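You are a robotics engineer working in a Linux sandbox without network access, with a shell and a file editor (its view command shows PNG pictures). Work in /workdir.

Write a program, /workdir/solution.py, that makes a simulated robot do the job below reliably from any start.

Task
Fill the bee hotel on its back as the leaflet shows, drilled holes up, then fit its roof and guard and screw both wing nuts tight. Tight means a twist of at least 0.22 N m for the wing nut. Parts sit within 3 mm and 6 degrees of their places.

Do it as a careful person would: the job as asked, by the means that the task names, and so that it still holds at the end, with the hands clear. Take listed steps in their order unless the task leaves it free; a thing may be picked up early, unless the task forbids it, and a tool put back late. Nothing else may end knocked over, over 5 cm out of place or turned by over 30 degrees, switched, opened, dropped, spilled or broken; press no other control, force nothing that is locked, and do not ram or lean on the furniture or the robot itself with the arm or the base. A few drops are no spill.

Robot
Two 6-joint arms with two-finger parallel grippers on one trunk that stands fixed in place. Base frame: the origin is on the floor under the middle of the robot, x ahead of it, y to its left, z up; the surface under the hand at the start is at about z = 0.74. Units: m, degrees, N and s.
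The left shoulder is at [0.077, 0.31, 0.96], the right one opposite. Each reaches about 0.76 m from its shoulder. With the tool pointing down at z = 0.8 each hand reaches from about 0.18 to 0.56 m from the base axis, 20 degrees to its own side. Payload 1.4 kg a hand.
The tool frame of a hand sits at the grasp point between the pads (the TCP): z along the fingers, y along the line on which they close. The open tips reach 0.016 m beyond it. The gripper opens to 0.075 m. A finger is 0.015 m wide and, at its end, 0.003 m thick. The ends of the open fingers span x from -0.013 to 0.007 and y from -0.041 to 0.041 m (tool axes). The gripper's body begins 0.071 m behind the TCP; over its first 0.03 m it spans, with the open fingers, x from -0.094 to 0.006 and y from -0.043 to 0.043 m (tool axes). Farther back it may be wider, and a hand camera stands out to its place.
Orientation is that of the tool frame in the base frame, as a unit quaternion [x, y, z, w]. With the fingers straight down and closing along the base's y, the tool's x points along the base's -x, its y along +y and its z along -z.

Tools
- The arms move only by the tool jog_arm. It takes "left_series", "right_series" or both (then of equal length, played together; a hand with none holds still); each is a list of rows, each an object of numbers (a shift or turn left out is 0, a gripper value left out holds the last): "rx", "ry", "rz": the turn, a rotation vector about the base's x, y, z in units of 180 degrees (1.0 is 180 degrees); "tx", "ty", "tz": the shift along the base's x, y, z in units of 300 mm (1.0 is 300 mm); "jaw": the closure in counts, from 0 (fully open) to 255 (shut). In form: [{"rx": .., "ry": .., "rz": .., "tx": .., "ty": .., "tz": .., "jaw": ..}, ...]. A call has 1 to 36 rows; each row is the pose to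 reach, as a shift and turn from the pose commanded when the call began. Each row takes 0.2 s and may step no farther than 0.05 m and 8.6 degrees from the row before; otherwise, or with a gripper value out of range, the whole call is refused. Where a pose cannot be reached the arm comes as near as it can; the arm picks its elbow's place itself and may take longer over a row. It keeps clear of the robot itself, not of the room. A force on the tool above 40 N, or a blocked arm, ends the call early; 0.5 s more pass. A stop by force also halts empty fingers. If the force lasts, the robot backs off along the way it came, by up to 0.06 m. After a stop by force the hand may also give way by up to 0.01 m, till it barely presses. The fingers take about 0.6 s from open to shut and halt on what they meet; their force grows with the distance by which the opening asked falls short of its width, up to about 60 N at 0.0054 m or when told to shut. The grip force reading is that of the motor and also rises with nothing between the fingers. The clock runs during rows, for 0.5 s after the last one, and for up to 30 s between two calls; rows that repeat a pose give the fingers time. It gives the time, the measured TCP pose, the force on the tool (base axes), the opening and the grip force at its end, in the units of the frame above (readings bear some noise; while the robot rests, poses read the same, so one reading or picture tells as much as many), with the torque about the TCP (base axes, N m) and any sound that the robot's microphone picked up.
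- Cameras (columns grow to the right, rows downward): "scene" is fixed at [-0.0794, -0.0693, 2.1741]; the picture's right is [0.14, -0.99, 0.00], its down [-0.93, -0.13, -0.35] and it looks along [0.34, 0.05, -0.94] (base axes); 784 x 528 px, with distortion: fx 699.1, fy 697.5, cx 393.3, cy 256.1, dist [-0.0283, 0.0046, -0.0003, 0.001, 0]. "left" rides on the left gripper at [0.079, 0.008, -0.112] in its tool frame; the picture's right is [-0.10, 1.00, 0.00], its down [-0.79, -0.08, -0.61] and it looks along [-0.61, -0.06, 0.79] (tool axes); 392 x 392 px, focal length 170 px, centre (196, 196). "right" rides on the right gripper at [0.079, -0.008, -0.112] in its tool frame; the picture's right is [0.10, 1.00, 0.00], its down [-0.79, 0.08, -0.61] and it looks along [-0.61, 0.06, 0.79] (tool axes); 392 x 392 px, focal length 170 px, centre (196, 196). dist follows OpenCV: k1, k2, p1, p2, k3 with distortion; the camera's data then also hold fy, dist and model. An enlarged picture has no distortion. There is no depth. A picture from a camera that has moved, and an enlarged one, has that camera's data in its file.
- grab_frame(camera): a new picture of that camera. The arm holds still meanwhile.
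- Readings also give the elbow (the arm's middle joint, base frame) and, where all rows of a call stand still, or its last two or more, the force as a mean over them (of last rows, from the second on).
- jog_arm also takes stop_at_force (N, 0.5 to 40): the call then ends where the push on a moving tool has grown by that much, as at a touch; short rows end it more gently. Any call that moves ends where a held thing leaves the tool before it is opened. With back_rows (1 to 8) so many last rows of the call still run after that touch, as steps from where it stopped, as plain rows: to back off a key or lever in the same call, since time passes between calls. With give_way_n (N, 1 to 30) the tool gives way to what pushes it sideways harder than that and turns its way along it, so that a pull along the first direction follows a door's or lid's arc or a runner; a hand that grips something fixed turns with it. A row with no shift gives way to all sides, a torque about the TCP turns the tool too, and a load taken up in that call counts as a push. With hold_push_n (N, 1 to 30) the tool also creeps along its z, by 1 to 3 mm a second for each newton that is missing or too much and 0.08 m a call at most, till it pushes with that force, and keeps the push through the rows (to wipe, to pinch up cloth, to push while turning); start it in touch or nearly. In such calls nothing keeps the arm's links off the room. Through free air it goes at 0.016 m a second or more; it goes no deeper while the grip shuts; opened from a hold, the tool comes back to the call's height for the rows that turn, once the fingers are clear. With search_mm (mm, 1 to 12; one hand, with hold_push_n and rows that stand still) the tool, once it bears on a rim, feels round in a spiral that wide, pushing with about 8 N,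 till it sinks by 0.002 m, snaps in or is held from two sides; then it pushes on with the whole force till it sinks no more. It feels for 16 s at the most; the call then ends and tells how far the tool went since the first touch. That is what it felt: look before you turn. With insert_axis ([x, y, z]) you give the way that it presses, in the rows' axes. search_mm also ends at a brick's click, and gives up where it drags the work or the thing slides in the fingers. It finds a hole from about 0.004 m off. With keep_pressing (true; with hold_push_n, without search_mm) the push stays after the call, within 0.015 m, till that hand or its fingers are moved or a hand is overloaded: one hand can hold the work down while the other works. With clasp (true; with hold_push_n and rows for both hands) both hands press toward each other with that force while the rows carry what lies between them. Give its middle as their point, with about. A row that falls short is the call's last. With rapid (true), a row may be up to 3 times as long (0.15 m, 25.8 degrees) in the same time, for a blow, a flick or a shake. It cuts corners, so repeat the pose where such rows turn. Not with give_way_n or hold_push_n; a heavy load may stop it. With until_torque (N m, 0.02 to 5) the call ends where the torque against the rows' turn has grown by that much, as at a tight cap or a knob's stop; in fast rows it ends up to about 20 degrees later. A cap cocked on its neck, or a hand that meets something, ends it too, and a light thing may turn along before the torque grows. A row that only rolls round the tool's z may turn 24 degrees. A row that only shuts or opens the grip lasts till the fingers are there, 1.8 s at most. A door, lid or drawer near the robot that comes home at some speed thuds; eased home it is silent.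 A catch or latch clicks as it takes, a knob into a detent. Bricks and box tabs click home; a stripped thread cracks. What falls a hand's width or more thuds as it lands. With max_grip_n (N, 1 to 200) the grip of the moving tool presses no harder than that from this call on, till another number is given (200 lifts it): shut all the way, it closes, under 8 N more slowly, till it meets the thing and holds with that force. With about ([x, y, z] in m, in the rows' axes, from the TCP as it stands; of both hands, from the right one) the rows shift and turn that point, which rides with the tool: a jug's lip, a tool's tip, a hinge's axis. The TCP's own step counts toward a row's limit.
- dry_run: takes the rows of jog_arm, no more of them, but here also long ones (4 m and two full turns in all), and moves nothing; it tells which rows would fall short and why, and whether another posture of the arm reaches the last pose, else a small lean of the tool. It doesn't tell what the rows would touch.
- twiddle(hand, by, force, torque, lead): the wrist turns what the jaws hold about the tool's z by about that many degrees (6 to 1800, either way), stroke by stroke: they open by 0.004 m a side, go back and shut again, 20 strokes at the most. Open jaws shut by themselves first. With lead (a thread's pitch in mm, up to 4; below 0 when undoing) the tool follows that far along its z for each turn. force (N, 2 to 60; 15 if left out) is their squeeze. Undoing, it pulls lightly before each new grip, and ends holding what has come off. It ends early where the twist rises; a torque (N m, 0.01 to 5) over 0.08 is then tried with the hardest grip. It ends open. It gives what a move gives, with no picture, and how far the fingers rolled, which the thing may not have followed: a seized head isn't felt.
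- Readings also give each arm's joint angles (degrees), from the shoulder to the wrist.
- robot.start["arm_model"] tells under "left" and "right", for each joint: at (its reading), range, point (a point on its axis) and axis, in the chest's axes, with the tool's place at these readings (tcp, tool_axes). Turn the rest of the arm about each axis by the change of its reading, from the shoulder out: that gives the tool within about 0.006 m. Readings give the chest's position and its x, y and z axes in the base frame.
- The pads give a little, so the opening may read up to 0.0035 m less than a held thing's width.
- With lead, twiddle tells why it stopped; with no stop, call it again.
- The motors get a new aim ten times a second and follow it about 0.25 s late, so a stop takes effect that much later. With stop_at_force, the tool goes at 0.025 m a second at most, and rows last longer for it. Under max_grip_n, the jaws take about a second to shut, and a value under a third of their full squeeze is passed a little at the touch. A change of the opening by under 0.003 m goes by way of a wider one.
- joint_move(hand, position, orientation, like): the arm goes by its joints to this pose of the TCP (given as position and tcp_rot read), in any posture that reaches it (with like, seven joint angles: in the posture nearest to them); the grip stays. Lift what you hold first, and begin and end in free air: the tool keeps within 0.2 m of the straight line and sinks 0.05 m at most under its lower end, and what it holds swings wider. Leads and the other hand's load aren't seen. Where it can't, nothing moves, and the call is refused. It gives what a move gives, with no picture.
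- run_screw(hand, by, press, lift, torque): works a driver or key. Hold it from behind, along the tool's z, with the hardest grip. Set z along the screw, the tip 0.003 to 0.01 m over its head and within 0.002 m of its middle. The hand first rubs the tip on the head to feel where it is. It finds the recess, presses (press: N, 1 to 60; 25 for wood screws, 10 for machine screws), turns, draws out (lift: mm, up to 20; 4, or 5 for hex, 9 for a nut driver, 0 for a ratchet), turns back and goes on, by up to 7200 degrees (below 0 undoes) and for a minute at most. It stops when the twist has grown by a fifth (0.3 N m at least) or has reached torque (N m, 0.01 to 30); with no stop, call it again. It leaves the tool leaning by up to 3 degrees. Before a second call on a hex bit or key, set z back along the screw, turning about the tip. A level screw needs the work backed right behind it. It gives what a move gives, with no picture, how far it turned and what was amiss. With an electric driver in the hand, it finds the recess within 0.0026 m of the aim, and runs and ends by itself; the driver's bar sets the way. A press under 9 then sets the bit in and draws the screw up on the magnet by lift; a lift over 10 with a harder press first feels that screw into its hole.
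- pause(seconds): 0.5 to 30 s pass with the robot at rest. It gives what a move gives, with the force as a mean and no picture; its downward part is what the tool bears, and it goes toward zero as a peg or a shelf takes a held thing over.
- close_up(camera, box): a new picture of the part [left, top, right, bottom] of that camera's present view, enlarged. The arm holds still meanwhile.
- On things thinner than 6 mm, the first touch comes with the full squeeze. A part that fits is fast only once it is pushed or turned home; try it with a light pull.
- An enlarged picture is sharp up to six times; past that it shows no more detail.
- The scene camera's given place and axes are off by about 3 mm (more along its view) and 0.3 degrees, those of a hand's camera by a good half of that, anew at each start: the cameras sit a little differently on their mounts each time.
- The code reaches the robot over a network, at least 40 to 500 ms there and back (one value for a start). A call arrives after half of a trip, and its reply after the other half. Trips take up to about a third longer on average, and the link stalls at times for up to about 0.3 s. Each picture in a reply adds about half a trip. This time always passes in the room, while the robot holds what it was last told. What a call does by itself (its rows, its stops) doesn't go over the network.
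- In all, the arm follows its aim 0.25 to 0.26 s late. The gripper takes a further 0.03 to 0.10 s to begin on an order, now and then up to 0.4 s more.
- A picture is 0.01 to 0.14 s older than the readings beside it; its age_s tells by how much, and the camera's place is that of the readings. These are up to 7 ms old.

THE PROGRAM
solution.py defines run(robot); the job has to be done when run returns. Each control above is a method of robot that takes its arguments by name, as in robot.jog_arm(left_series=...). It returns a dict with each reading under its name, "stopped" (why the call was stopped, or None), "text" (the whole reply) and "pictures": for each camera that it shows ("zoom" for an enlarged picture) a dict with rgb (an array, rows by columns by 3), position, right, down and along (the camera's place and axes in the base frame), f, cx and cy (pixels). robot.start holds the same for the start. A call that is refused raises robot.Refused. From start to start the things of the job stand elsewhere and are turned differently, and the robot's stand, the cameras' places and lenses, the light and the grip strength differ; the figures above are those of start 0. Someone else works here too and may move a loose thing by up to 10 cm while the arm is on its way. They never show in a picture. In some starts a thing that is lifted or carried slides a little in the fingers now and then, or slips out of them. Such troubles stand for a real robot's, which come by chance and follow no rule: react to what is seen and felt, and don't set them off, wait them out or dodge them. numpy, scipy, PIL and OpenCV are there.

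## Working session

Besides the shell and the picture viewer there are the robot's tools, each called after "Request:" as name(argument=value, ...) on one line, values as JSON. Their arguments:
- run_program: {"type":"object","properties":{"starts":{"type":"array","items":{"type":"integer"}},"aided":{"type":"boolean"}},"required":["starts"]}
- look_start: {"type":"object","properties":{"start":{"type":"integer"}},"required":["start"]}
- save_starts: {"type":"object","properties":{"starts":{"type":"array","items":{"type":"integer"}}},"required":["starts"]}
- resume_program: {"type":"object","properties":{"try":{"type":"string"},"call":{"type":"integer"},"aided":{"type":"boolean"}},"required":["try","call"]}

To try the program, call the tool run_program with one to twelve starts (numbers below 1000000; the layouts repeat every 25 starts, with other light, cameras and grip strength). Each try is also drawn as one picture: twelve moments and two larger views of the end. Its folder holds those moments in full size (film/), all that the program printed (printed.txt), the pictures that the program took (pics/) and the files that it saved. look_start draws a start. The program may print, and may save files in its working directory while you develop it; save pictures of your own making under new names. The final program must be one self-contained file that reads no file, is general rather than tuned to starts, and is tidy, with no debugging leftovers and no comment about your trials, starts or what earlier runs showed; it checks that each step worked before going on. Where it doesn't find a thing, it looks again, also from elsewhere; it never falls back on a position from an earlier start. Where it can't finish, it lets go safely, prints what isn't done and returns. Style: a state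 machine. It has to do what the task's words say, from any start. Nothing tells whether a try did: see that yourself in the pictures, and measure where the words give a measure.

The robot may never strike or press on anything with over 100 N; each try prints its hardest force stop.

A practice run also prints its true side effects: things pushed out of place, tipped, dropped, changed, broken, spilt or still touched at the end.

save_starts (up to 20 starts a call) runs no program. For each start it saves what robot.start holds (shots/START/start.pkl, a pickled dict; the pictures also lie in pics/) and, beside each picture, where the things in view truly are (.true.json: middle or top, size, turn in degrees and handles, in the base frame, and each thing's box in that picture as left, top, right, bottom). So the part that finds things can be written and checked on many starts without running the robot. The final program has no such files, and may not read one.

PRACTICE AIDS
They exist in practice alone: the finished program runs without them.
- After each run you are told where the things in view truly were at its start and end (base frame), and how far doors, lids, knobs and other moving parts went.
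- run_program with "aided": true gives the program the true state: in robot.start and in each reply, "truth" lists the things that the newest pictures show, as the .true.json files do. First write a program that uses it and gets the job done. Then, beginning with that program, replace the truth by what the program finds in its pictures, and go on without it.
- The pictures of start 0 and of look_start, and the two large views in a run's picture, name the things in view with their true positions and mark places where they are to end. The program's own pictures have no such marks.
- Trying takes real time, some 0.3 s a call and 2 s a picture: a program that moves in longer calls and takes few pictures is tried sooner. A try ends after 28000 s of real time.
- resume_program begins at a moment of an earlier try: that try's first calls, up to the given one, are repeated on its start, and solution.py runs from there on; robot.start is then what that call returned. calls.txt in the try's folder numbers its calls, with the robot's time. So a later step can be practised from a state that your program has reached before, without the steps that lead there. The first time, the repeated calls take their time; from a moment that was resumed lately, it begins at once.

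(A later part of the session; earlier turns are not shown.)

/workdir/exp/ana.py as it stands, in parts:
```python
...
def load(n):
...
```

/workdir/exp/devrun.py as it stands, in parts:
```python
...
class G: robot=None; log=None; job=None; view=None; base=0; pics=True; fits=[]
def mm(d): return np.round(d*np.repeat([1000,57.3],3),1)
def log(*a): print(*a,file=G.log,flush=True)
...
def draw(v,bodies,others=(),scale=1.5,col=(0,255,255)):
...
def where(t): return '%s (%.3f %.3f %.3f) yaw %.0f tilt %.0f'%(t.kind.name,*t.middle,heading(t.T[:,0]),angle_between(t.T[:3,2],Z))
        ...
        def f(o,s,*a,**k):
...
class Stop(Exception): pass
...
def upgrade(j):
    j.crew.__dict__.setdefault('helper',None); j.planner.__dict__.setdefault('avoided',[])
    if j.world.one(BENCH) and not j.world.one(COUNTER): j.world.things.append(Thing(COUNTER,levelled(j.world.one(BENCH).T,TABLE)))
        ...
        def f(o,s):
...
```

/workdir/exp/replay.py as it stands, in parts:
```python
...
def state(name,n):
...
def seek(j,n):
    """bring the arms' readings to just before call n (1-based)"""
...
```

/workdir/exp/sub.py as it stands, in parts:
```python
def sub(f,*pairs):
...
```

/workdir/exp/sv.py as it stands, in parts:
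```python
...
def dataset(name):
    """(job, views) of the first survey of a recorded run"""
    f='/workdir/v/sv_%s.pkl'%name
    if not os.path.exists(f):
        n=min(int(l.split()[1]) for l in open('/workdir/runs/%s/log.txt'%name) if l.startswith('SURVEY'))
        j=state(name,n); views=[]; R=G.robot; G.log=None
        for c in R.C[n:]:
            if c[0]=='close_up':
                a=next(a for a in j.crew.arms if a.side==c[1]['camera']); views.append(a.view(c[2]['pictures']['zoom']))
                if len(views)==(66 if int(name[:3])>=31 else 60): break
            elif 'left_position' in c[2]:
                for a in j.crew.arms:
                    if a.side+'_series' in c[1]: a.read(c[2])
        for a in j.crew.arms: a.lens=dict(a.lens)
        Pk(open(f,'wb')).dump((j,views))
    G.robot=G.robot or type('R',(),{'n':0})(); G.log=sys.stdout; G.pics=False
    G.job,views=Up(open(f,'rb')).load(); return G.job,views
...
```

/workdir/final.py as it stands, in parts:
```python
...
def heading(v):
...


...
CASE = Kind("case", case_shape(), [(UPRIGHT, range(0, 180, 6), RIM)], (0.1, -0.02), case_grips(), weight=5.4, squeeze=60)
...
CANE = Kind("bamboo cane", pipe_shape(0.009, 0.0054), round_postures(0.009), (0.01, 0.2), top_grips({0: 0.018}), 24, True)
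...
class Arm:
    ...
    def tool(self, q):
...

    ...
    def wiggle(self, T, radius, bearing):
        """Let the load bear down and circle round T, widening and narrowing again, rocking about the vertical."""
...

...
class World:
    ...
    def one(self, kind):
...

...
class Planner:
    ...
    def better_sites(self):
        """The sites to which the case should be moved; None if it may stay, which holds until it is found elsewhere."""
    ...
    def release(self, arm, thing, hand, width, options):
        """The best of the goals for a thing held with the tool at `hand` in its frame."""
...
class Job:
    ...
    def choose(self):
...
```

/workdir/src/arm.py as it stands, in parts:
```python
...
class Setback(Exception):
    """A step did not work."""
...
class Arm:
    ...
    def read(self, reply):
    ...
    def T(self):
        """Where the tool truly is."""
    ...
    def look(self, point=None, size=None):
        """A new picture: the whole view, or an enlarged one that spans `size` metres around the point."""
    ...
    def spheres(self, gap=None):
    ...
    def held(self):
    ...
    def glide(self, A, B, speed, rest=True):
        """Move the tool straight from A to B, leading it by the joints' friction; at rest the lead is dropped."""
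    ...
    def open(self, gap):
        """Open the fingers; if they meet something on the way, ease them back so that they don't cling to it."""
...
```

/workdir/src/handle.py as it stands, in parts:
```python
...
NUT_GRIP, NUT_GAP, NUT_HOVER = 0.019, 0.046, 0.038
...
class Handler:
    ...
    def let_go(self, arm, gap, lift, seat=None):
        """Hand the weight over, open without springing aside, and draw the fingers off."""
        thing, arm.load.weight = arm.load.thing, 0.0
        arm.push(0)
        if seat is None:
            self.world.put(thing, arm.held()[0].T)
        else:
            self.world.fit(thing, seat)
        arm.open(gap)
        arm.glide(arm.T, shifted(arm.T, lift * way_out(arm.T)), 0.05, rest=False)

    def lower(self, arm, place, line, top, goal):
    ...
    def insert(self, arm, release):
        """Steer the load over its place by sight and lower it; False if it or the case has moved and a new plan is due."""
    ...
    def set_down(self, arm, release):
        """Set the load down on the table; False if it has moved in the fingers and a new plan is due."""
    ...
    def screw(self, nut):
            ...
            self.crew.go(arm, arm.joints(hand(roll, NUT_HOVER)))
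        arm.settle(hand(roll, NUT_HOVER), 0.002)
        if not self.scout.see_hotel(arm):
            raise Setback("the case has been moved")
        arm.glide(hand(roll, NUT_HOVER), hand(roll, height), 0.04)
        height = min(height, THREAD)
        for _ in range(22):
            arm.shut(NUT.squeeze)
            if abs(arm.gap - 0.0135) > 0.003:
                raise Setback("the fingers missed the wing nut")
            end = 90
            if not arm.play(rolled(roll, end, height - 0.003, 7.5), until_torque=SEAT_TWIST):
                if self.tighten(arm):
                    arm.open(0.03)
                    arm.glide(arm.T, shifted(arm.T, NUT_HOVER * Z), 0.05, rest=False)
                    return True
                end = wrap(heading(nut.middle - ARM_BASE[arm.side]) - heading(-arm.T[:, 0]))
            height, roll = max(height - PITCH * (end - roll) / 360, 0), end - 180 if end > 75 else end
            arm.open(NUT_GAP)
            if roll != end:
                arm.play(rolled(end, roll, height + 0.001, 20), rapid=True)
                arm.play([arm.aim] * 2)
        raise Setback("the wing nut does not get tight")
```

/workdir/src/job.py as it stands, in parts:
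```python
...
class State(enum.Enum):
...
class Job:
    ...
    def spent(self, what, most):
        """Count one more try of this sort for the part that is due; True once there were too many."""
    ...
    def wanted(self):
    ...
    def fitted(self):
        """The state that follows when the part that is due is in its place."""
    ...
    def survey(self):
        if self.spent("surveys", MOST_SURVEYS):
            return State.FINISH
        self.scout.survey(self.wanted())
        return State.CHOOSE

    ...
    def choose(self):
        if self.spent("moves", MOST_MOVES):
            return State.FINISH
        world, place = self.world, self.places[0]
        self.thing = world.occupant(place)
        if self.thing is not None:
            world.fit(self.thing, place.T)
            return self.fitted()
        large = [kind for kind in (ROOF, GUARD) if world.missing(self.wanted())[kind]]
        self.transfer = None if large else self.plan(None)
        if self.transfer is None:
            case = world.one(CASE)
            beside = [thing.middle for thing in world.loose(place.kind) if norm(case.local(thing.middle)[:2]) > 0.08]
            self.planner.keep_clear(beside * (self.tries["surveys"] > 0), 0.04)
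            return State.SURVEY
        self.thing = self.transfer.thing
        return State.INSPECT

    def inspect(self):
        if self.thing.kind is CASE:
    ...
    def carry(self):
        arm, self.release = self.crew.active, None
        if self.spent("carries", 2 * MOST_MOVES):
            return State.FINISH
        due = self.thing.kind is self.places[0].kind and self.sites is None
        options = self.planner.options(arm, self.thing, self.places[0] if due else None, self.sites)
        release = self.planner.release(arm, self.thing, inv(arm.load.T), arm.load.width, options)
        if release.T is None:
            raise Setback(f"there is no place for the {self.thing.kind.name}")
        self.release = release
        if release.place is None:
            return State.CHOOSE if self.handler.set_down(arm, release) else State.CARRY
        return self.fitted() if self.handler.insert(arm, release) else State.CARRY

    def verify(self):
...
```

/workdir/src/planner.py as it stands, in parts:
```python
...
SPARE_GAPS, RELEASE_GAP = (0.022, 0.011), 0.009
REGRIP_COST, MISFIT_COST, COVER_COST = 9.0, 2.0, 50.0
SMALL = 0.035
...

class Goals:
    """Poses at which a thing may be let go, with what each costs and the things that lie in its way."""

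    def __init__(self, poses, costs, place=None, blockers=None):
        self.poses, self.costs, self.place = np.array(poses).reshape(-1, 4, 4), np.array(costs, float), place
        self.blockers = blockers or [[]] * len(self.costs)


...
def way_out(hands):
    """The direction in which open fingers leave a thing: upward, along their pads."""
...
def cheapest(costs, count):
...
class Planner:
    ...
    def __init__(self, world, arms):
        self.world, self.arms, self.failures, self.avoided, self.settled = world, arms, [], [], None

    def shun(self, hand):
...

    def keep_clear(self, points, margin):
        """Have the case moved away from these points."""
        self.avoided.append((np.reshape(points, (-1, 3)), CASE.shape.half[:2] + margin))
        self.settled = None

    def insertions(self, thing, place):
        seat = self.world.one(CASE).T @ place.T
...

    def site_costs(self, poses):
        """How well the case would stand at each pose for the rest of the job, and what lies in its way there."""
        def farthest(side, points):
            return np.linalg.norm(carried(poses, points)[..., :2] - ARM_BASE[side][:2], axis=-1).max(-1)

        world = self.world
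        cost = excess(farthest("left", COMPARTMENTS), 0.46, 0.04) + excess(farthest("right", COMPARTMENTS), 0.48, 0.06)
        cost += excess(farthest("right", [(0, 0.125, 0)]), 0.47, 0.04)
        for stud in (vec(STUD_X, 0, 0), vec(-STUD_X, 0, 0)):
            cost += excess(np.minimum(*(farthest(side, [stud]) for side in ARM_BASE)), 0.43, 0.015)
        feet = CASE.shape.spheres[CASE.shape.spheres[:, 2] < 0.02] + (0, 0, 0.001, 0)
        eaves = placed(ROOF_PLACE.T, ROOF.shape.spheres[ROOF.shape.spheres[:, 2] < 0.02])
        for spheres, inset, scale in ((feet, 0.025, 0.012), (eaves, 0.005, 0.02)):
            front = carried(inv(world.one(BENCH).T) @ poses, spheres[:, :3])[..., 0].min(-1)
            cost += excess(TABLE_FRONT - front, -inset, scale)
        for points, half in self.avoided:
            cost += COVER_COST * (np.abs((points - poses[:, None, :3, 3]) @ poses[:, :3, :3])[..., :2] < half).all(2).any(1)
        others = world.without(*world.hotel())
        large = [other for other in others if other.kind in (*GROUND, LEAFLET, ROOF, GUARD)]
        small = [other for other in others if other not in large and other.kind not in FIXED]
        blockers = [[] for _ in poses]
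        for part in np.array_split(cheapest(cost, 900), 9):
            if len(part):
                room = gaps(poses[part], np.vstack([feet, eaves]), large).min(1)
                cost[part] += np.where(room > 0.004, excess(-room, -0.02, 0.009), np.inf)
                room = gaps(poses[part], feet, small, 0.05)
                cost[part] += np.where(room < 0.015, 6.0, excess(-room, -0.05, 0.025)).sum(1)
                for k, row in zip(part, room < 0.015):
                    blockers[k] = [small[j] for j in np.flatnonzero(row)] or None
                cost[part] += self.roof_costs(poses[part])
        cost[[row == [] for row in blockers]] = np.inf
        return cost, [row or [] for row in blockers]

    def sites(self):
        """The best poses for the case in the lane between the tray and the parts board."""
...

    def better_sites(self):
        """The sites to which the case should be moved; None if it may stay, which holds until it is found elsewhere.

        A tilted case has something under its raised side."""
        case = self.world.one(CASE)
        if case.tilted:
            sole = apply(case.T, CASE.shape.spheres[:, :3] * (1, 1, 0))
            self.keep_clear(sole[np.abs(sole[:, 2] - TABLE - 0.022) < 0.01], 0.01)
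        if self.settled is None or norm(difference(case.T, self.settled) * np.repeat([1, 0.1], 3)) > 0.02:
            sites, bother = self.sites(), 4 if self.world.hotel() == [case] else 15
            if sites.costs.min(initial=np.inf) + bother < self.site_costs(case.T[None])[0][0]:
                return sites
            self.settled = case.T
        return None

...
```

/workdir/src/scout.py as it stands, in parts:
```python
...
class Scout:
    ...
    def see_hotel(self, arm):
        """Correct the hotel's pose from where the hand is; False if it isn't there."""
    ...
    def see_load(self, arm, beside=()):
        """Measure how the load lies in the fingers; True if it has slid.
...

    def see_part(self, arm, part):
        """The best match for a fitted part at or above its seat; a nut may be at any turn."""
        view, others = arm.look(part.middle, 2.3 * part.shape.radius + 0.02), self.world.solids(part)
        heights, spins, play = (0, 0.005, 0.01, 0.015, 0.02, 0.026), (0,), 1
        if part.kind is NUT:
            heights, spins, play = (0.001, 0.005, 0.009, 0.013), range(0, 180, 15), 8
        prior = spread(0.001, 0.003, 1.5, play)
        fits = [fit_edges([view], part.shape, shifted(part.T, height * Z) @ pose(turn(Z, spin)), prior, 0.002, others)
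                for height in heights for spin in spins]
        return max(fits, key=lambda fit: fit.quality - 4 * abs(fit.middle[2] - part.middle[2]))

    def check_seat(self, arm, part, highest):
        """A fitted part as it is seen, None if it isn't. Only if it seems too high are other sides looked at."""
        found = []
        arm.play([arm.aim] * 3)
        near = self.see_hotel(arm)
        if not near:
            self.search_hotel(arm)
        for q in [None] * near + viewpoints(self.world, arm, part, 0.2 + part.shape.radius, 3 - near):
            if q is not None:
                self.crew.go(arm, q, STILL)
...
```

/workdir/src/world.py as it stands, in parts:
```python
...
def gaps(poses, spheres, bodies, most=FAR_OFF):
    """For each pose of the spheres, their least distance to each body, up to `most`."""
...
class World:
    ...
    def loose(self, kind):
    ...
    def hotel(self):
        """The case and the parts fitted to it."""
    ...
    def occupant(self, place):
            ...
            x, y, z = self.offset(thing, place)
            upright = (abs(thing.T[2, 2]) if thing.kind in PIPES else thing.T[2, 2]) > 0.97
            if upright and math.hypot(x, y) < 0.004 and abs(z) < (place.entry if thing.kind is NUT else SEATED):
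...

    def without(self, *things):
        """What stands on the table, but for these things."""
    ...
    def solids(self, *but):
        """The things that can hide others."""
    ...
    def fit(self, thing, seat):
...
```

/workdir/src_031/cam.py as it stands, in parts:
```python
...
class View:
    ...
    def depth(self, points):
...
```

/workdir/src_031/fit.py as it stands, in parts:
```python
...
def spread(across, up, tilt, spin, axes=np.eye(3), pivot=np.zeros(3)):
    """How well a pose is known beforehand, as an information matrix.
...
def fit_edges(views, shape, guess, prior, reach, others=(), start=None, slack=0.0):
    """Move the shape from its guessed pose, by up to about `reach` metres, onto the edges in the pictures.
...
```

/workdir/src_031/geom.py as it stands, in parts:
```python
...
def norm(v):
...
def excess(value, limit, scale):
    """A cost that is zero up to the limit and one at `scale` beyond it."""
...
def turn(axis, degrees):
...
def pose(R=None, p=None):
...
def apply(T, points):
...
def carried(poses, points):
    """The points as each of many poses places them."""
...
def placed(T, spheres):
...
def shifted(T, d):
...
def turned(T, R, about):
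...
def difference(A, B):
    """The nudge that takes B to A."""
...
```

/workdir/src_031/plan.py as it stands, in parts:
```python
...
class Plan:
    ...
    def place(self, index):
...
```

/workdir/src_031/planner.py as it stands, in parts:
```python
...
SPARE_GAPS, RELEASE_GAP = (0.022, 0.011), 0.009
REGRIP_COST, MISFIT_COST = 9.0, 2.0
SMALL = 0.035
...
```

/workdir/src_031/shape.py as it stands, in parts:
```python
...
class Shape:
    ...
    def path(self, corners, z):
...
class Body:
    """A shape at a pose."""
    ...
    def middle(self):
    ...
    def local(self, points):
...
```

```bash
cd /workdir
cat > exp/t55.py <<'E'
from replay import *
j=state('031_start17',937); arm=j.crew.active; sc=j.scout; j.release=None
for n in (945,948):
    seek(j,n); sc.see_hotel(arm); T=arm.load.T; sc.see_load(arm); print(mm(difference(arm.load.T,T)))
    cv2.imwrite('/workdir/v/a%d.png'%n,draw(G.view,arm.held(),sc.world.solids(),1.2)[...,::-1])
j=state('031_start17',954); arm=j.crew.active; sc=j.scout
seek(j,957); sc.see_hotel(arm); f=sc.see_part(arm,j.thing)
im=draw(G.view,[f],sc.world.solids(j.thing),1.2)[...,::-1]
cv2.imwrite('/workdir/v/a.png',np.hstack([cv2.imread('/workdir/v/a948.png'),im]))
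E
python exp/t55.py
```

```text
    hotel 945 q0.86 [ 0.9  3.  -0.3  0.6 -0.1 -1.3] load q0.57 [-0.7  1.8 -1.2  0.2 -0.3 10. ]  
[-0.7  1.8 -1.2  0.2 -0.3 10. ]
    hotel 948 q0.87 [ 1.6 -1.8 -0.4 -0.   0.  -0.4] load q0.38 [-0.5  0.8 -0.5 -0.2  0.3  0.1]  
[ 0.2 -1.   0.7 -0.4  0.6 -9.9]
    hotel 957 q0.00 [ 0.   0.  -2.5 -0.5 -0.1 -0. ]
    part 958 q0.00 [0. 0. 1. 0. 0. 0.]
```

```bash
cd /workdir && cat > exp/t55.py <<'E'
from replay import *
j=state('031_start17',937); arm=j.crew.active; sc=j.scout; j.release=None
for n in (945,948):
    seek(j,n); sc.see_hotel(arm); T=arm.load.T; sc.see_load(arm); print(mm(difference(arm.load.T,T)))
    for spin in range(-36,37,9):
        b=arm.load.gripped@pose(turn(Z,spin)); f=FT.fit_edges([G.view],NUT.shape,arm.T@b,spread(.0015,.001,1,3),.003,sc.world.solids()+[arm.body]); print('%d:%.2f'%(spin,f.quality),end=' ')
    print()
    cv2.imwrite('/workdir/v/a%d.png'%n,draw(G.view,arm.held(),sc.world.solids(),1.2)[...,::-1])
j=state('031_start17',954); arm=j.crew.arms[0]; sc=j.scout
seek(j,957); sc.see_hotel(arm); f=sc.see_part(arm,j.thing)
im=draw(G.view,[f],sc.world.solids(j.thing),1.2)[...,::-1]
cv2.imwrite('/workdir/v/a.png',np.hstack([cv2.imread('/workdir/v/a948.png'),im]))
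E
python exp/t55.py
```

```text
    hotel 945 q0.86 [ 0.9  3.  -0.3  0.6 -0.1 -1.3] load q0.57 [-0.7  1.8 -1.2  0.2 -0.3 10. ]  
[-0.7  1.8 -1.2  0.2 -0.3 10. ]
-36:0.36 -27:0.30 -18:0.36 -9:0.67 0:0.41 9:0.31 18:0.42 27:0.20 36:0.26 
    hotel 948 q0.87 [ 1.6 -1.8 -0.4 -0.   0.  -0.4] load q0.38 [-0.5  0.8 -0.5 -0.2  0.3  0.1]  
[ 0.2 -1.   0.7 -0.4  0.6 -9.9]
-36:0.31 -27:0.33 -18:0.28 -9:0.30 0:0.38 9:0.29 18:0.21 27:0.23 36:0.25 
    hotel 957 q0.85 [-2.1 -3.2 -0.1 -0.5 -0.2 -0.2]
    part 958 q0.41 [ 0.4  1.1  4.4 -0.2  0.3 14.2]
```

View /workdir/v/a.png

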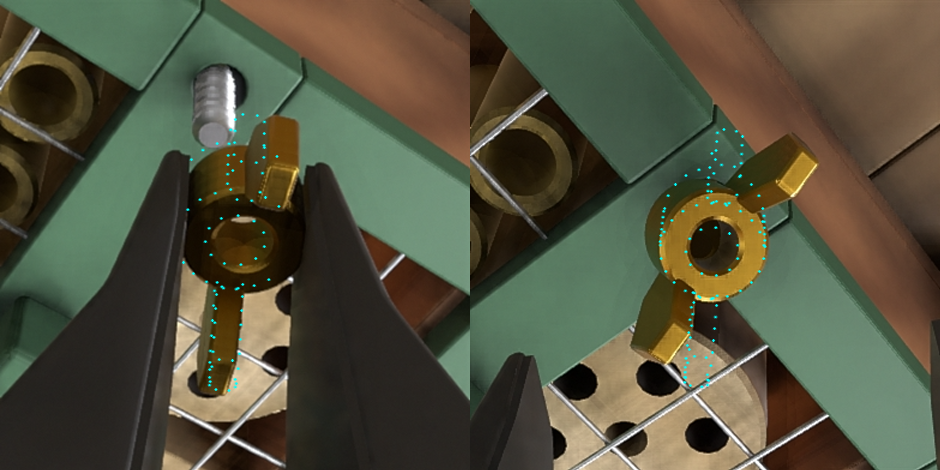

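```bash
cd /workdir && cat > exp/t56.py <<'E'
from replay import *
j=state('031_start17',954); arm=j.crew.arms[0]; sc=j.scout; part=j.thing
seek(j,957); sc.see_hotel(arm); f=sc.see_part(arm,part); v=G.view; others=sc.world.solids(part)
print(v.f, v.depth(part.middle))
res=[]
for h in range(0,21,2):
    for s in range(0,180,10):
        for pr,tag in ((spread(.001,.003,1.5,8),'a'),(spread(.002,.003,5,8),'b')):
            f=FT.fit_edges([v],NUT.shape,shifted(part.T,h/1000*Z)@pose(turn(Z,s)),pr,.002,others); res.append((f.quality,h,s,tag,f))
res.sort(key=lambda r:-r[0])
for r in res[:8]: print('%.2f'%r[0],r[1:4],mm(difference(r[4].T,part.T)))
im=draw(v,[res[0][4]],others,1.2)[...,::-1]
j=state('031_start17',937); arm=j.crew.active; sc=j.scout; j.release=None
seek(j,948); sc.see_hotel(arm); sc.see_load(arm); v=G.view; res=[]; others=sc.world.solids()+[arm.body]
for dz in (-4,0,4):
  for dx in (-3,0,3):
   for t in (-10,0,10):
    for s in range(-24,25,8):
        f=FT.fit_edges([v],NUT.shape,arm.T@pose(turn(Y,t),(dx/1e3,0,dz/1e3))@arm.load.gripped@pose(turn(Z,s)),spread(.002,.003,4,5),.002,others); res.append((f.quality,dx,dz,t,s,f))
res.sort(key=lambda r:-r[0])
for r in res[:8]: print('%.2f'%r[0],r[1:5],mm(difference(inv(arm.T)@r[5].T,arm.load.gripped)))
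cv2.imwrite('/workdir/v/a.png',np.hstack([draw(v,[res[0][5]],others,1.2)[...,::-1],im]))
E
python exp/t56.py
```

```text
    hotel 957 q0.85 [-2.1 -3.2 -0.1 -0.5 -0.2 -0.2]
    part 958 q0.41 [ 0.4  1.1  4.4 -0.2  0.3 14.2]
1017.4 0.1712745477779784
0.42 (4, 170, 'b') [  1.2   0.8   2.9  -0.    0.5 170.5]
0.40 (4, 160, 'b') [  0.3   2.4   5.3  -3.3  -4.  162.7]
0.40 (4, 170, 'a') [  1.1   0.7   3.1   0.4   0.4 170.7]
0.39 (2, 170, 'a') [  0.7   0.8   2.5   0.8   0.9 168.8]
0.39 (4, 20, 'b') [ 0.4  1.5  5.5 -1.6 -2.9 18.8]
0.39 (6, 170, 'a') [  0.8   0.9   4.8  -0.6   0.1 171.3]
0.39 (4, 40, 'b') [ 0.6  1.3  5.4 -3.3 -3.4 39. ]
0.39 (10, 170, 'b') [  1.    0.8   8.8  -2.   -1.5 172.3]
    hotel 948 q0.85 [ 2.4  1.3 -0.6  0.6 -0.1 -1.7] load q0.38 [-0.5  0.8 -0.5 -0.2  0.3  0.1]  
0.45 (3, 4, -10, 8) [ -0.6  -0.9   2.2   0.  -10.5  -6. ]
0.43 (-3, 4, 0, 0) [-3.3  0.8  3.1 -2.2 -1.3 -2.7]
0.42 (0, 0, -10, 0) [-3.   1.2 -0.9 -2.9 -9.   0.6]
0.41 (0, 4, 0, 0) [ 0.6  0.8  3.3 -1.6  2.9 -2. ]
0.41 (3, -4, 0, -24) [ 3.6 -0.8 -3.6  3.7  4.4 25.2]
0.41 (3, -4, -10, 0) [-0.1  1.1 -3.8 -3.  -6.4  0.7]
0.40 (0, -4, 10, 0) [ 2.7  1.1 -3.8 -2.4  8.6  0.5]
0.40 (3, 4, -10, 0) [ -0.7   0.6   2.8  -1.5 -10.2  -2.2]
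```

```bash
cd /workdir && cat > exp/t56.py <<'E'
from replay import *
j=state('031_start17',954); arm=j.crew.arms[0]; sc=j.scout; part=j.thing
seek(j,957); sc.see_hotel(arm); f=sc.see_part(arm,part); v=G.view; others=sc.world.solids(part)
print('eye',(v.eye-part.middle)*1000)
res=[]
for h in (3,6,9,12):
  for dx in (-3,0,3):
    for dy in (-3,0,3):
      for s in range(-45,-5,8):
        f=FT.fit_edges([v],NUT.shape,shifted(part.T,vec(dx,dy,h)/1000)@pose(turn(Z,s)),spread(.002,.003,8,8),.003,others); res.append((f.quality,h,dx,dy,s,f))
res.sort(key=lambda r:-r[0])
for r in res[:5]: print('%.2f'%r[0],r[1:5],mm(difference(r[5].T,part.T)))
ims=[draw(v,[res[0][5]],others,1.2)]+[draw(v,[Body(NUT.shape,shifted(part.T,vec(.0005,.001,.0044))@pose(turn(Z,s)))],others,1.2) for s in (-15,)]
cv2.imwrite('/workdir/v/a.png',np.hstack(ims)[...,::-1])
E
python exp/t56.py
```

```text
    hotel 957 q0.85 [-2.1 -3.2 -0.1 -0.5 -0.2 -0.2]
    part 958 q0.41 [ 0.4  1.1  4.4 -0.2  0.3 14.2]
eye [-56.2  53.1 157.5]
0.46 (3, 0, 3, -13) [  0.2   0.7   4.3  -6.8  -1.1 -14.2]
0.45 (6, 0, 0, -13) [ -0.3   1.4   3.8  -1.4   5.1 -13.6]
0.43 (9, 0, 3, -21) [ -1.9   3.1   8.    0.7   5.4 -14.6]
0.43 (12, -3, 3, -21) [ -2.1   4.7  11.4   4.7  -1.3 -16. ]
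0.42 (6, 0, 3, -13) [ -1.2   2.7   6.    1.2   4.9 -13.4]
```

View /workdir/v/a.png

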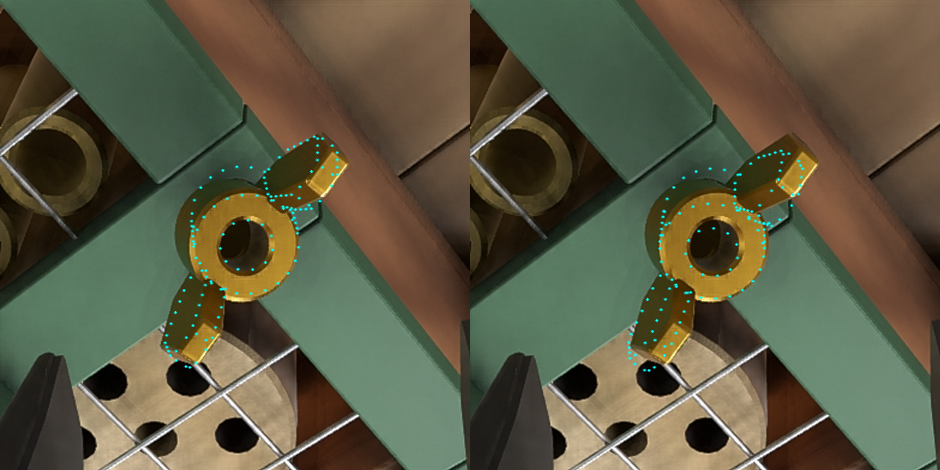

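```bash
cd /workdir && cat > exp/t56.py <<'E'
from replay import *
j=state('031_start17',954); arm=j.crew.arms[0]; sc=j.scout; part=j.thing
seek(j,957); sc.see_hotel(arm); f=sc.see_part(arm,part); v=G.view; others=sc.world.solids(part)
res=[]; top=part.T[:3,3]+.015*Z
for h in (5,9,13):
  for way in range(0,360,60):
    for t in (12,22):
      for s in range(-45,20,15):
        f=FT.fit_edges([v],NUT.shape,turned(shifted(part.T,h*Z/1000)@pose(turn(Z,s)),turn(turn(Z,way)@X,t),top),spread(.0015,.003,5,8),.002,others); res.append((f.quality,h,way,t,s,f))
res.sort(key=lambda r:-r[0])
for r in res[:8]: print('%.2f'%r[0],r[1:5],mm(difference(r[5].T,part.T)))
ims=[draw(v,[res[0][5]],others,1.2)]
j=state('031_start17',937); arm=j.crew.active; sc=j.scout; j.release=None
seek(j,948); sc.see_hotel(arm); sc.see_load(arm); v=G.view; res=[]; others=sc.world.solids()+[arm.body]
for tx in (-16,-8,0,8,16):
   for t in (-16,-8,0,8,16):
    for s in range(-24,25,12):
        f=FT.fit_edges([v],NUT.shape,arm.T@pose(turn(X,tx)@turn(Y,t))@arm.load.gripped@pose(turn(Z,s)),spread(.002,.003,4,5),.003,others); res.append((f.quality,tx,t,s,f))
res.sort(key=lambda r:-r[0])
for r in res[:5]: print('%.2f'%r[0],r[1:4],mm(difference(inv(arm.T)@r[4].T,arm.load.gripped)))
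ims.append(draw(v,[res[0][4]],others,1.2))
cv2.imwrite('/workdir/v/a.png',np.hstack(ims)[...,::-1])
E
python exp/t56.py
```

```text
    hotel 957 q0.85 [-2.1 -3.2 -0.1 -0.5 -0.2 -0.2]
    part 958 q0.41 [ 0.4  1.1  4.4 -0.2  0.3 14.2]
0.64 (9, 180, 22, -15) [  0.2  -2.4   5.3 -21.6  -4.2 -18.3]
0.63 (5, 180, 22, -15) [  0.4  -2.5   5.1 -21.7  -4.8 -18.4]
0.52 (5, 180, 12, -15) [  0.4  -1.6   4.9 -16.5  -3.4 -17. ]
0.50 (5, 240, 22, 0) [  3.4  -1.    6.2 -14.6 -19.9  -0.9]
0.49 (9, 240, 22, -15) [  3.    0.1   8.4  -9.4 -22.4 -14.1]
0.48 (5, 240, 22, -45) [  3.3  -0.8   6.3  -6.2 -24.5 -42. ]
0.46 (5, 240, 22, -15) [  3.9  -0.5   6.3  -9.5 -22.9 -14.5]
0.45 (9, 180, 22, -30) [  0.   -2.5   5.1 -22.3  -0.7 -26.7]
    hotel 948 q0.85 [ 2.4  1.3 -0.6  0.6 -0.1 -1.7] load q0.38 [-0.5  0.8 -0.5 -0.2  0.3  0.1]  
0.48 (-8, -8, 0) [-3.2  2.6  0.6 -7.  -4.   1.2]
0.46 (-8, 0, 0) [ 0.2  2.4 -2.7 -6.8 -1.1  1.4]
0.43 (0, 0, 0) [-0.5  1.3 -1.6 -2.4  0.   1.3]
0.43 (-8, 0, 12) [ -1.1   2.4  -1.   -5.1  -2.3 -14.7]
0.42 (-16, -8, -24) [ -2.8   4.5  -2.1 -17.6  -4.7  23.5]
```

View /workdir/v/a.png

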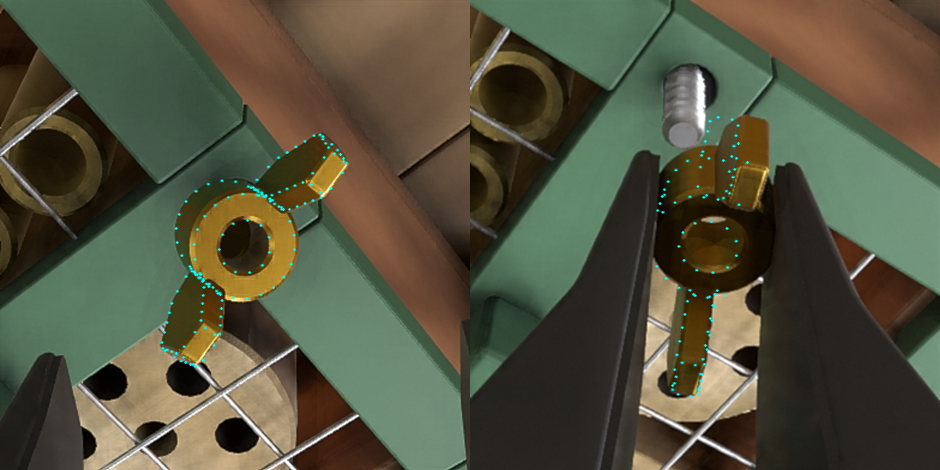

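```bash
cd /workdir && python - <<'E'
import sys; sys.path.insert(0,'exp')
from sub import sub
s=open('src/scout.py').read()
a=s.index('    def see_part('); b=s.index('    def check_seat(')
s=s[:a]+'''    def see_part(self, arm, part):
        """The best match for a fitted part at or above its seat; a nut may be at any turn, and cocked on its stud."""
        view, others = arm.look(part.middle, 2.3 * part.shape.radius + 0.02), self.world.solids(part)

        def best(heights, turns, prior):
            starts = [shifted(part.T, height * Z) @ turned(np.eye(4), R, part.shape.middle) for height in heights for R in turns]
            return max((fit_edges([view], part.shape, start, prior, 0.002, others) for start in starts),
                       key=lambda fit: fit.quality - 4 * abs(fit.middle[2] - part.middle[2]))

        if part.kind is not NUT:
            return best((0, 0.005, 0.01, 0.015, 0.02, 0.026), [UPRIGHT], spread(0.001, 0.003, 1.5, 1))
        spins = [turn(Z, spin) for spin in range(0, 180, 15)]
        found = best((0.001, 0.005, 0.009, 0.013), spins, spread(0.001, 0.003, 1.5, 8))
        if found.quality < 0.55:
            tilts = [spin @ turn(axis, 20) for spin in spins for axis in (X, -X, Y, -Y)]
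            cocked = best((0.005, 0.009), tilts, spread(0.0015, 0.003, 5, 8))
            found = cocked if cocked.quality > found.quality + 0.08 else found
        return found

'''+s[b:]
open('src/scout.py','w').write(s)
sub('src/world.py','thing.T[2, 2]) > 0.97','thing.T[2, 2]) > 0.9')
sub('src/handle.py','''            if abs(arm.gap - 0.0135) > 0.003:
                raise Setback("the fingers missed the wing nut")
''','''            if abs(arm.gap - 0.0135) > 0.003:
                self.withdraw(arm, NUT_GAP)
                return False
''','''                    arm.open(0.03)
                    arm.glide(arm.T, shifted(arm.T, NUT_HOVER * Z), 0.05, rest=False)
''','''                    self.withdraw(arm, 0.03)
''','''        arm.open(gap)
        arm.glide(arm.T, shifted(arm.T, lift * way_out(arm.T)), 0.05, rest=False)
''','''        self.withdraw(arm, gap, lift)

    @staticmethod
    def withdraw(arm, gap, lift=NUT_HOVER):
        arm.open(gap)
        arm.glide(arm.T, shifted(arm.T, lift * way_out(arm.T)), 0.05, rest=False)
''')
E
cat > exp/t55.py <<'E'
from replay import *
import re
for run in ('031_start17','031_start12','031_start14','031_start16','031_start21','031_start22'):
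    L=open('/workdir/runs/%s/log.txt'%run).read()
    for m in re.finditer(r'SCREW (\d+).*\n\s+hotel (\d+).*\n(\s+part.*)',L):
        j=state(run,int(m[1])); sc=j.scout; nut=j.thing; arm=min(j.crew.arms,key=lambda arm:norm((nut.middle-ARM_BASE[arm.side])[:2]))
        G.log=None; import io; G.log=io.StringIO(); seek(j,int(m[2])); sc.see_hotel(arm); t=time.process_time(); f=sc.see_part(arm,nut)
        print(run,re.sub(r'\s+',' ',m[3]),'-> q%.2f'%f.quality,mm(difference(f.T,nut.T)),'%.1fs'%(time.process_time()-t))
E
python exp/t55.py
```

```text
031_start17  part 847 q0.65 [ 0.6 0.4 3.4 0.5 0.6 -0.5] -> q0.65 [ 0.6  0.4  3.4  0.5  0.5 -0.5] 0.4s
031_start17  part 958 q0.41 [ 0.4 1.1 4.4 -0.2 0.3 14.2] -> q0.64 [  0.4  -2.5   5.1  -6.9  30.5 158.8] 1.2s
031_start12  part 766 q0.62 [ 0.7 -1.1 4.4 0.6 0.7 -2.1] -> q0.62 [ 0.7 -1.1  4.4  0.6  0.7 -2.1] 0.4s
031_start12  part 872 q0.61 [ 1.1 0.1 2.8 -1. 0.3 0.3] -> q0.61 [ 1.1  0.1  2.8 -1.   0.3  0.3] 0.4s
031_start14  part 766 q0.61 [ 1.4 1.1 4.8 -0.8 0.9 -0.2] -> q0.65 [-0.1  0.3  8.2  0.   2.   0.2] 0.4s
031_start14  part 891 q0.71 [ 0.2 -0.3 7.8 -0. 0.9 0.3] -> q0.71 [ 0.2 -0.3  7.8 -0.   0.9  0.3] 0.4s
031_start16  part 854 q0.60 [ 0.8 0.4 3.5 -0.6 0.5 -1.3] -> q0.60 [ 0.8  0.4  3.5 -0.6  0.5 -1.3] 0.4s
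031_start16  part 968 q0.69 [ 0.8 -0.5 5.2 -0.3 0. 1.4] -> q0.70 [ 0.5 -0.7  6.  -0.4  0.1  1.5] 0.4s
031_start21  part 777 q0.48 [ 0. -0.4 4.9 1.8 2.1 167.4] -> q0.60 [ -0.5   0.1   6.7   1.7  -0.4 170.6] 0.4s
031_start21  part 889 q0.63 [-0.2 -0.2 5.6 -0.6 0.5 -0.2] -> q0.63 [-0.2 -0.1  5.6 -0.6  0.5 -0.2] 0.4s
031_start22  part 724 q0.61 [-0.1 -0.7 5.6 0.4 0.6 -1.1] -> q0.61 [-0.1 -0.7  5.6  0.4  0.6 -1.1] 0.4s
031_start22  part 838 q0.58 [ 0.7 0.4 2.6 -0.8 -0.1 -0.2] -> q0.60 [-0.2 -0.3  5.1 -0.2  0.9  0.8] 0.4s
```

```bash
cd /workdir && cat > exp/t57.py <<'E'
from replay import *
class Fake:
    class Refused(Exception): pass
    n=0
# tilted case forces a move
j=state('031_start13',206); c=j.world.one(CASE); print(where(c), c.tilted)
t0=time.process_time(); st=j.choose(); print(st, j.sites is not None, time.process_time()-t0)
t=j.transfer; print(where(t.thing), t.release.T[:3,3], heading(t.release.T[:,0]), t.cost, j.planner.avoided[0][0][:,:2].min(0)*1000, j.planner.avoided[0][0][:,:2].max(0)*1000)
# occupant
j=state('031_start17',966); print(j.choose(), where(j.thing), j.thing.seat is not None)
# nothing grippable
j=state('031_start12',min(int(x[:4]) for x in os.listdir('/workdir/runs/031_start12/st') if int(x[:4])>300)); j.world.things=[t for t in j.world.things if t.kind is not CANE or t.seat is not None]; j.world.in_hand=[]; j.tries['surveys']=1; print(j.choose()); print(j.planner.better_sites())
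arm=j.crew.arms[0]; arm.play=lambda p,*a,**k: print(np.round([ (arm.tool(q-arm.sag)-arm.T)[:2,3]*1000 for q in p[:12]],1).tolist())
arm.load=None; arm.wiggle(arm.T,1.3,*H.SEARCHES[1])
E
python exp/t57.py; python exp/build.py && python -m pyflakes final.py 2>&1 | head; cat solution.py
```

```text
case (0.394 -0.003 0.797) yaw 120 tilt 6 True
    plan l long divider (0.354 0.587 0.769) yaw 0 tilt 0 r0.41 lean 10 skew 0 gap 30 -> place lean 4 cost 0.9 0.1s
State.INSPECT False 0.14588143200000003
long divider (0.354 0.587 0.769) yaw 0 tilt 0 [0.4 0.  0.8] -60.1262470066141 0.8995240171516796 [289.2 -13.9] [439.3 113.5]
State.SCREW wing nut (0.410 0.069 0.832) yaw -91 tilt 0 True
    plan NONE
State.SURVEY
None
[[6.4, 2.8], [8.0, 3.0], [6.1, 1.1], [1.1, -0.9], [-3.3, -2.7], [-7.5, -5.2], [-6.7, -4.7], [-1.4, -0.5], [1.6, 1.2], [5.0, 4.8], [6.6, 7.4], [2.2, 4.7]]
twice: []
unused: ['angle_between'] ['View.on_level']
lines 2759 long 61
python3.13: No module named pyflakes
import sys; sys.path[:0]=['/workdir/exp']
from devrun import *
def run(robot): main(robot, stop=lambda j:clock()>3000)
```

```bash
cd /workdir && cat > exp/t58.py <<'E'
from replay import *
j=state('031_start13',206); c=j.world.one(CASE); p=j.planner
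s=p.sites(); print('plain',s.costs[:3],p.site_costs(c.T[None])[0]); print(j.world.one(BENCH).T[:3,3]*1000,j.world.one(BOARD).T[:3,3]*1000)
sole=apply(c.T,CASE.shape.spheres[:,:3]*(1,1,0)); print('heights',(sole[:,2]-TABLE).min()*1000,(sole[:,2]-TABLE).max()*1000)
p.better_sites(); s=p.sites(); print(s.costs[:8],[(np.round(T[:2,3]*1000),round(heading(T[:,0]))) for T in s.poses[:4]],p.site_costs(c.T[None])[0])
E
python exp/t58.py
```

```text
plain [23.3 24.4 24.6] [23.3]
[473.5 289.7 739.9] [ 474.8 -298.8  738.7]
heights 1.4034982327477685 19.226169951686465
[73.3 74.4 74.6 74.9 75.1 75.2 75.3 75.7] [(array([392.,   5.]), 120), (array([392.,  20.]), 120), (array([377.,   5.]), 120), (array([392.,   5.]), 90)] [73.3]
```

```bash
cd /workdir && python - <<'E'
import sys; sys.path.insert(0,'exp')
from sub import sub
sub('src/planner.py',
'''        self.world, self.arms, self.failures, self.avoided, self.settled = world, arms, [], [], None
''','''        self.world, self.arms, self.failures = world, arms, []
        self.settled = self.covered = None
''',
'''    def keep_clear(self, points, margin):
        """Have the case moved away from these points."""
        self.avoided.append((np.reshape(points, (-1, 3)), CASE.shape.half[:2] + margin))
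        self.settled = None

''','',
'''        for points, half in self.avoided:
            cost += COVER_COST * (np.abs((points - poses[:, None, :3, 3]) @ poses[:, :3, :3])[..., :2] < half).all(2).any(1)
''','',
'REGRIP_COST, MISFIT_COST, COVER_COST = 9.0, 2.0, 50.0','REGRIP_COST, MISFIT_COST = 9.0, 2.0',
'''        feet = CASE.shape.spheres[CASE.shape.spheres[:, 2] < 0.02] + (0, 0, 0.001, 0)
        eaves = placed(ROOF_PLACE.T, ROOF.shape.spheres[ROOF.shape.spheres[:, 2] < 0.02])
        for spheres, inset, scale in ((feet, 0.025, 0.012), (eaves, 0.005, 0.02)):
            front = carried(inv(world.one(BENCH).T) @ poses, spheres[:, :3])[..., 0].min(-1)
            cost += excess(TABLE_FRONT - front, -inset, scale)
''','''        cost += excess(self.overhang(poses, FEET), -0.025, 0.012) + excess(self.overhang(poses, EAVES), -0.005, 0.02)
''',
'np.vstack([feet, eaves])','np.vstack([FEET, EAVES])','gaps(poses[part], feet, small','gaps(poses[part], FEET, small',
'''

class Goals:''','''FEET = CASE.shape.spheres[CASE.shape.spheres[:, 2] < 0.02] + (0, 0, 0.001, 0)
EAVES = placed(ROOF_PLACE.T, ROOF.shape.spheres[ROOF.shape.spheres[:, 2] < 0.02])


class Goals:''',
'''    def site_costs(self, poses):''','''    def overhang(self, poses, spheres):
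        """How far the spheres reach over the table's front edge at each pose."""
        return TABLE_FRONT - carried(inv(self.world.one(BENCH).T) @ poses, spheres[:, :3])[..., 0].min(-1)

    def site_costs(self, poses):''',
'''    def better_sites(self):''','''    def refuges(self):
        """Free poses near the case that keep it off the balls in `covered`, where something has to be got at."""
        case, steps = self.world.one(CASE), np.arange(-0.16, 0.161, 0.016)
        poses = np.array([pose(turn(Z, heading(case.T[:, 0]) + yaw), (*(case.T[:2, 3] + (x, y)), TABLE))
                          for x in steps for y in steps for yaw in (0, -30, 30, -60, 60)])
        beyond = np.abs((self.covered[:, :3] - poses[:, None, :3, 3]) @ poses[:, :3, :3]) - CASE.shape.half
        poses = poses[(beyond.max(2) > self.covered[:, 3]).all(1) & (self.overhang(poses, FEET) < -0.01)]
        if not len(poses):
            return None
        room = gaps(poses, FEET, self.world.without(*self.world.hotel())).min(1)
        costs = 30 * np.linalg.norm(poses[:, :3, 3] - case.T[:3, 3], axis=1) + excess(-room, -0.02, 0.009)
        best = cheapest(np.where(room > 0.005, costs, np.inf), 60)
        return Goals(poses[best], costs[best])

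    def better_sites(self):''',
'''            sole = apply(case.T, CASE.shape.spheres[:, :3] * (1, 1, 0))
            self.keep_clear(sole[np.abs(sole[:, 2] - TABLE - 0.022) < 0.01], 0.01)
''','''            sole = placed(case.T, FEET * (1, 1, 0, 0))
            self.covered = sole[sole[:, 2] > TABLE + 0.6 * (sole[:, 2].max() - TABLE)] + (0, 0, 0, 0.01)
        if self.covered is not None:
            return self.refuges()
''')
sub('src/job.py',
'''            case = world.one(CASE)
            beside = [thing.middle for thing in world.loose(place.kind) if norm(case.local(thing.middle)[:2]) > 0.08]
            self.planner.keep_clear(beside * (self.tries["surveys"] > 0), 0.04)
            return State.SURVEY
''','''            case = world.one(CASE)
            beside = [(*thing.middle, 0.05) for thing in world.loose(place.kind)
                      if 0.08 < norm(case.local(thing.middle)[:2]) < 0.16]
            if beside and self.tries["surveys"] and not self.spent("refuges", 1):
                self.planner.covered = np.array(beside)
                return State.CHOOSE
            return State.SURVEY
''',
'''        self.scout.survey(self.wanted())
''','''        self.planner.covered = None
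        self.scout.survey(self.wanted())
''',
'''        if release.place is None:
            return State.CHOOSE if self.handler.set_down(arm, release) else State.CARRY
        return self.fitted() if self.handler.insert(arm, release) else State.CARRY
''','''        if release.place is not None:
            return self.fitted() if self.handler.insert(arm, release) else State.CARRY
        if not self.handler.set_down(arm, release):
            return State.CARRY
        return State.SURVEY if self.thing.kind is CASE and self.planner.covered is not None else State.CHOOSE
''')
sub('exp/devrun.py',"j.planner.__dict__.setdefault('avoided',[])","j.planner.__dict__.setdefault('covered',None)")
E
cat > exp/t58.py <<'E'
from replay import *
j=state('031_start13',206); c=j.world.one(CASE); p=j.planner
t0=time.process_time(); st=j.choose(); print(st, j.sites is not None, time.process_time()-t0)
t=j.transfer; print(where(t.thing), t.release.T[:3,3]*1000, heading(t.release.T[:,0]), t.cost, j.sites.costs[:5])
E
python exp/t58.py
```

```text
    plan l long divider (0.354 0.587 0.769) yaw 0 tilt 0 r0.41 lean 10 skew 0 gap 30 -> place lean 4 cost 0.9 0.2s
State.INSPECT False 0.22176300000000004Traceback (most recent call last):
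  File "/workdir/exp/t58.py", line 4, in <module>
    t=j.transfer; print(where(t.thing), t.release.T[:3,3]*1000, heading(t.release.T[:,0]), t.cost, j.sites.costs[:5])
                                                                                                   ^^^^^^^^^^^^^
AttributeError: 'NoneType' object has no attribute 'costs'
```

```bash
cd /workdir && cat > exp/t58.py <<'E'
from replay import *
j=state('031_start13',206); c=j.world.one(CASE); p=j.planner
s=p.better_sites(); print(p.covered[:,:2].min(0)*1000,p.covered[:,:2].max(0)*1000); print(s and (s.costs[:5],[(np.round(T[:2,3]*1000),round(heading(T[:,0]))) for T in s.poses[:4]]))
for t in j.world.things: print(where(t))
E
python exp/t58.py
```

```text
[289.2 -13.9] [439.3 113.5]
(array([], dtype=float64), [])
trunk (-0.073 0.000 0.812) yaw 0 tilt 0
case (0.394 -0.003 0.797) yaw 120 tilt 6
tray (0.474 0.290 0.749) yaw -0 tilt 0
counter (-0.025 0.943 0.826) yaw -0 tilt 0
leaflet (0.763 0.002 0.870) yaw -0 tilt 0
parts board (0.475 -0.299 0.748) yaw -0 tilt 0
guard (0.416 -0.199 0.768) yaw 18 tilt 5
roof (0.674 -0.315 0.785) yaw -153 tilt 11
bamboo cane (0.310 0.516 0.769) yaw -0 tilt 0
bamboo cane (0.468 0.179 0.776) yaw 0 tilt 0
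nesting tube (0.406 0.507 0.768) yaw 0 tilt 0
drilled block (0.380 -0.504 0.769) yaw -90 tilt 0
wing nut (0.578 -0.170 0.758) yaw 24 tilt 0
nesting tube (0.679 0.321 0.768) yaw -0 tilt 0
nesting tube (0.285 0.348 0.769) yaw 0 tilt 0
short divider (0.550 0.342 0.776) yaw 90 tilt 0
bamboo cane (0.425 0.466 0.768) yaw 0 tilt 0
long divider (0.354 0.587 0.769) yaw 0 tilt 0
bamboo cane (0.284 0.257 0.750) yaw -60 tilt 90
birch log (0.596 0.025 0.769) yaw 0 tilt 0
nesting tube (0.521 0.181 0.776) yaw -0 tilt 0
bamboo cane (0.279 0.455 0.769) yaw -0 tilt 0
drilled block (0.762 0.271 0.768) yaw 37 tilt 0
wing nut (0.495 -0.446 0.758) yaw 86 tilt 0
```

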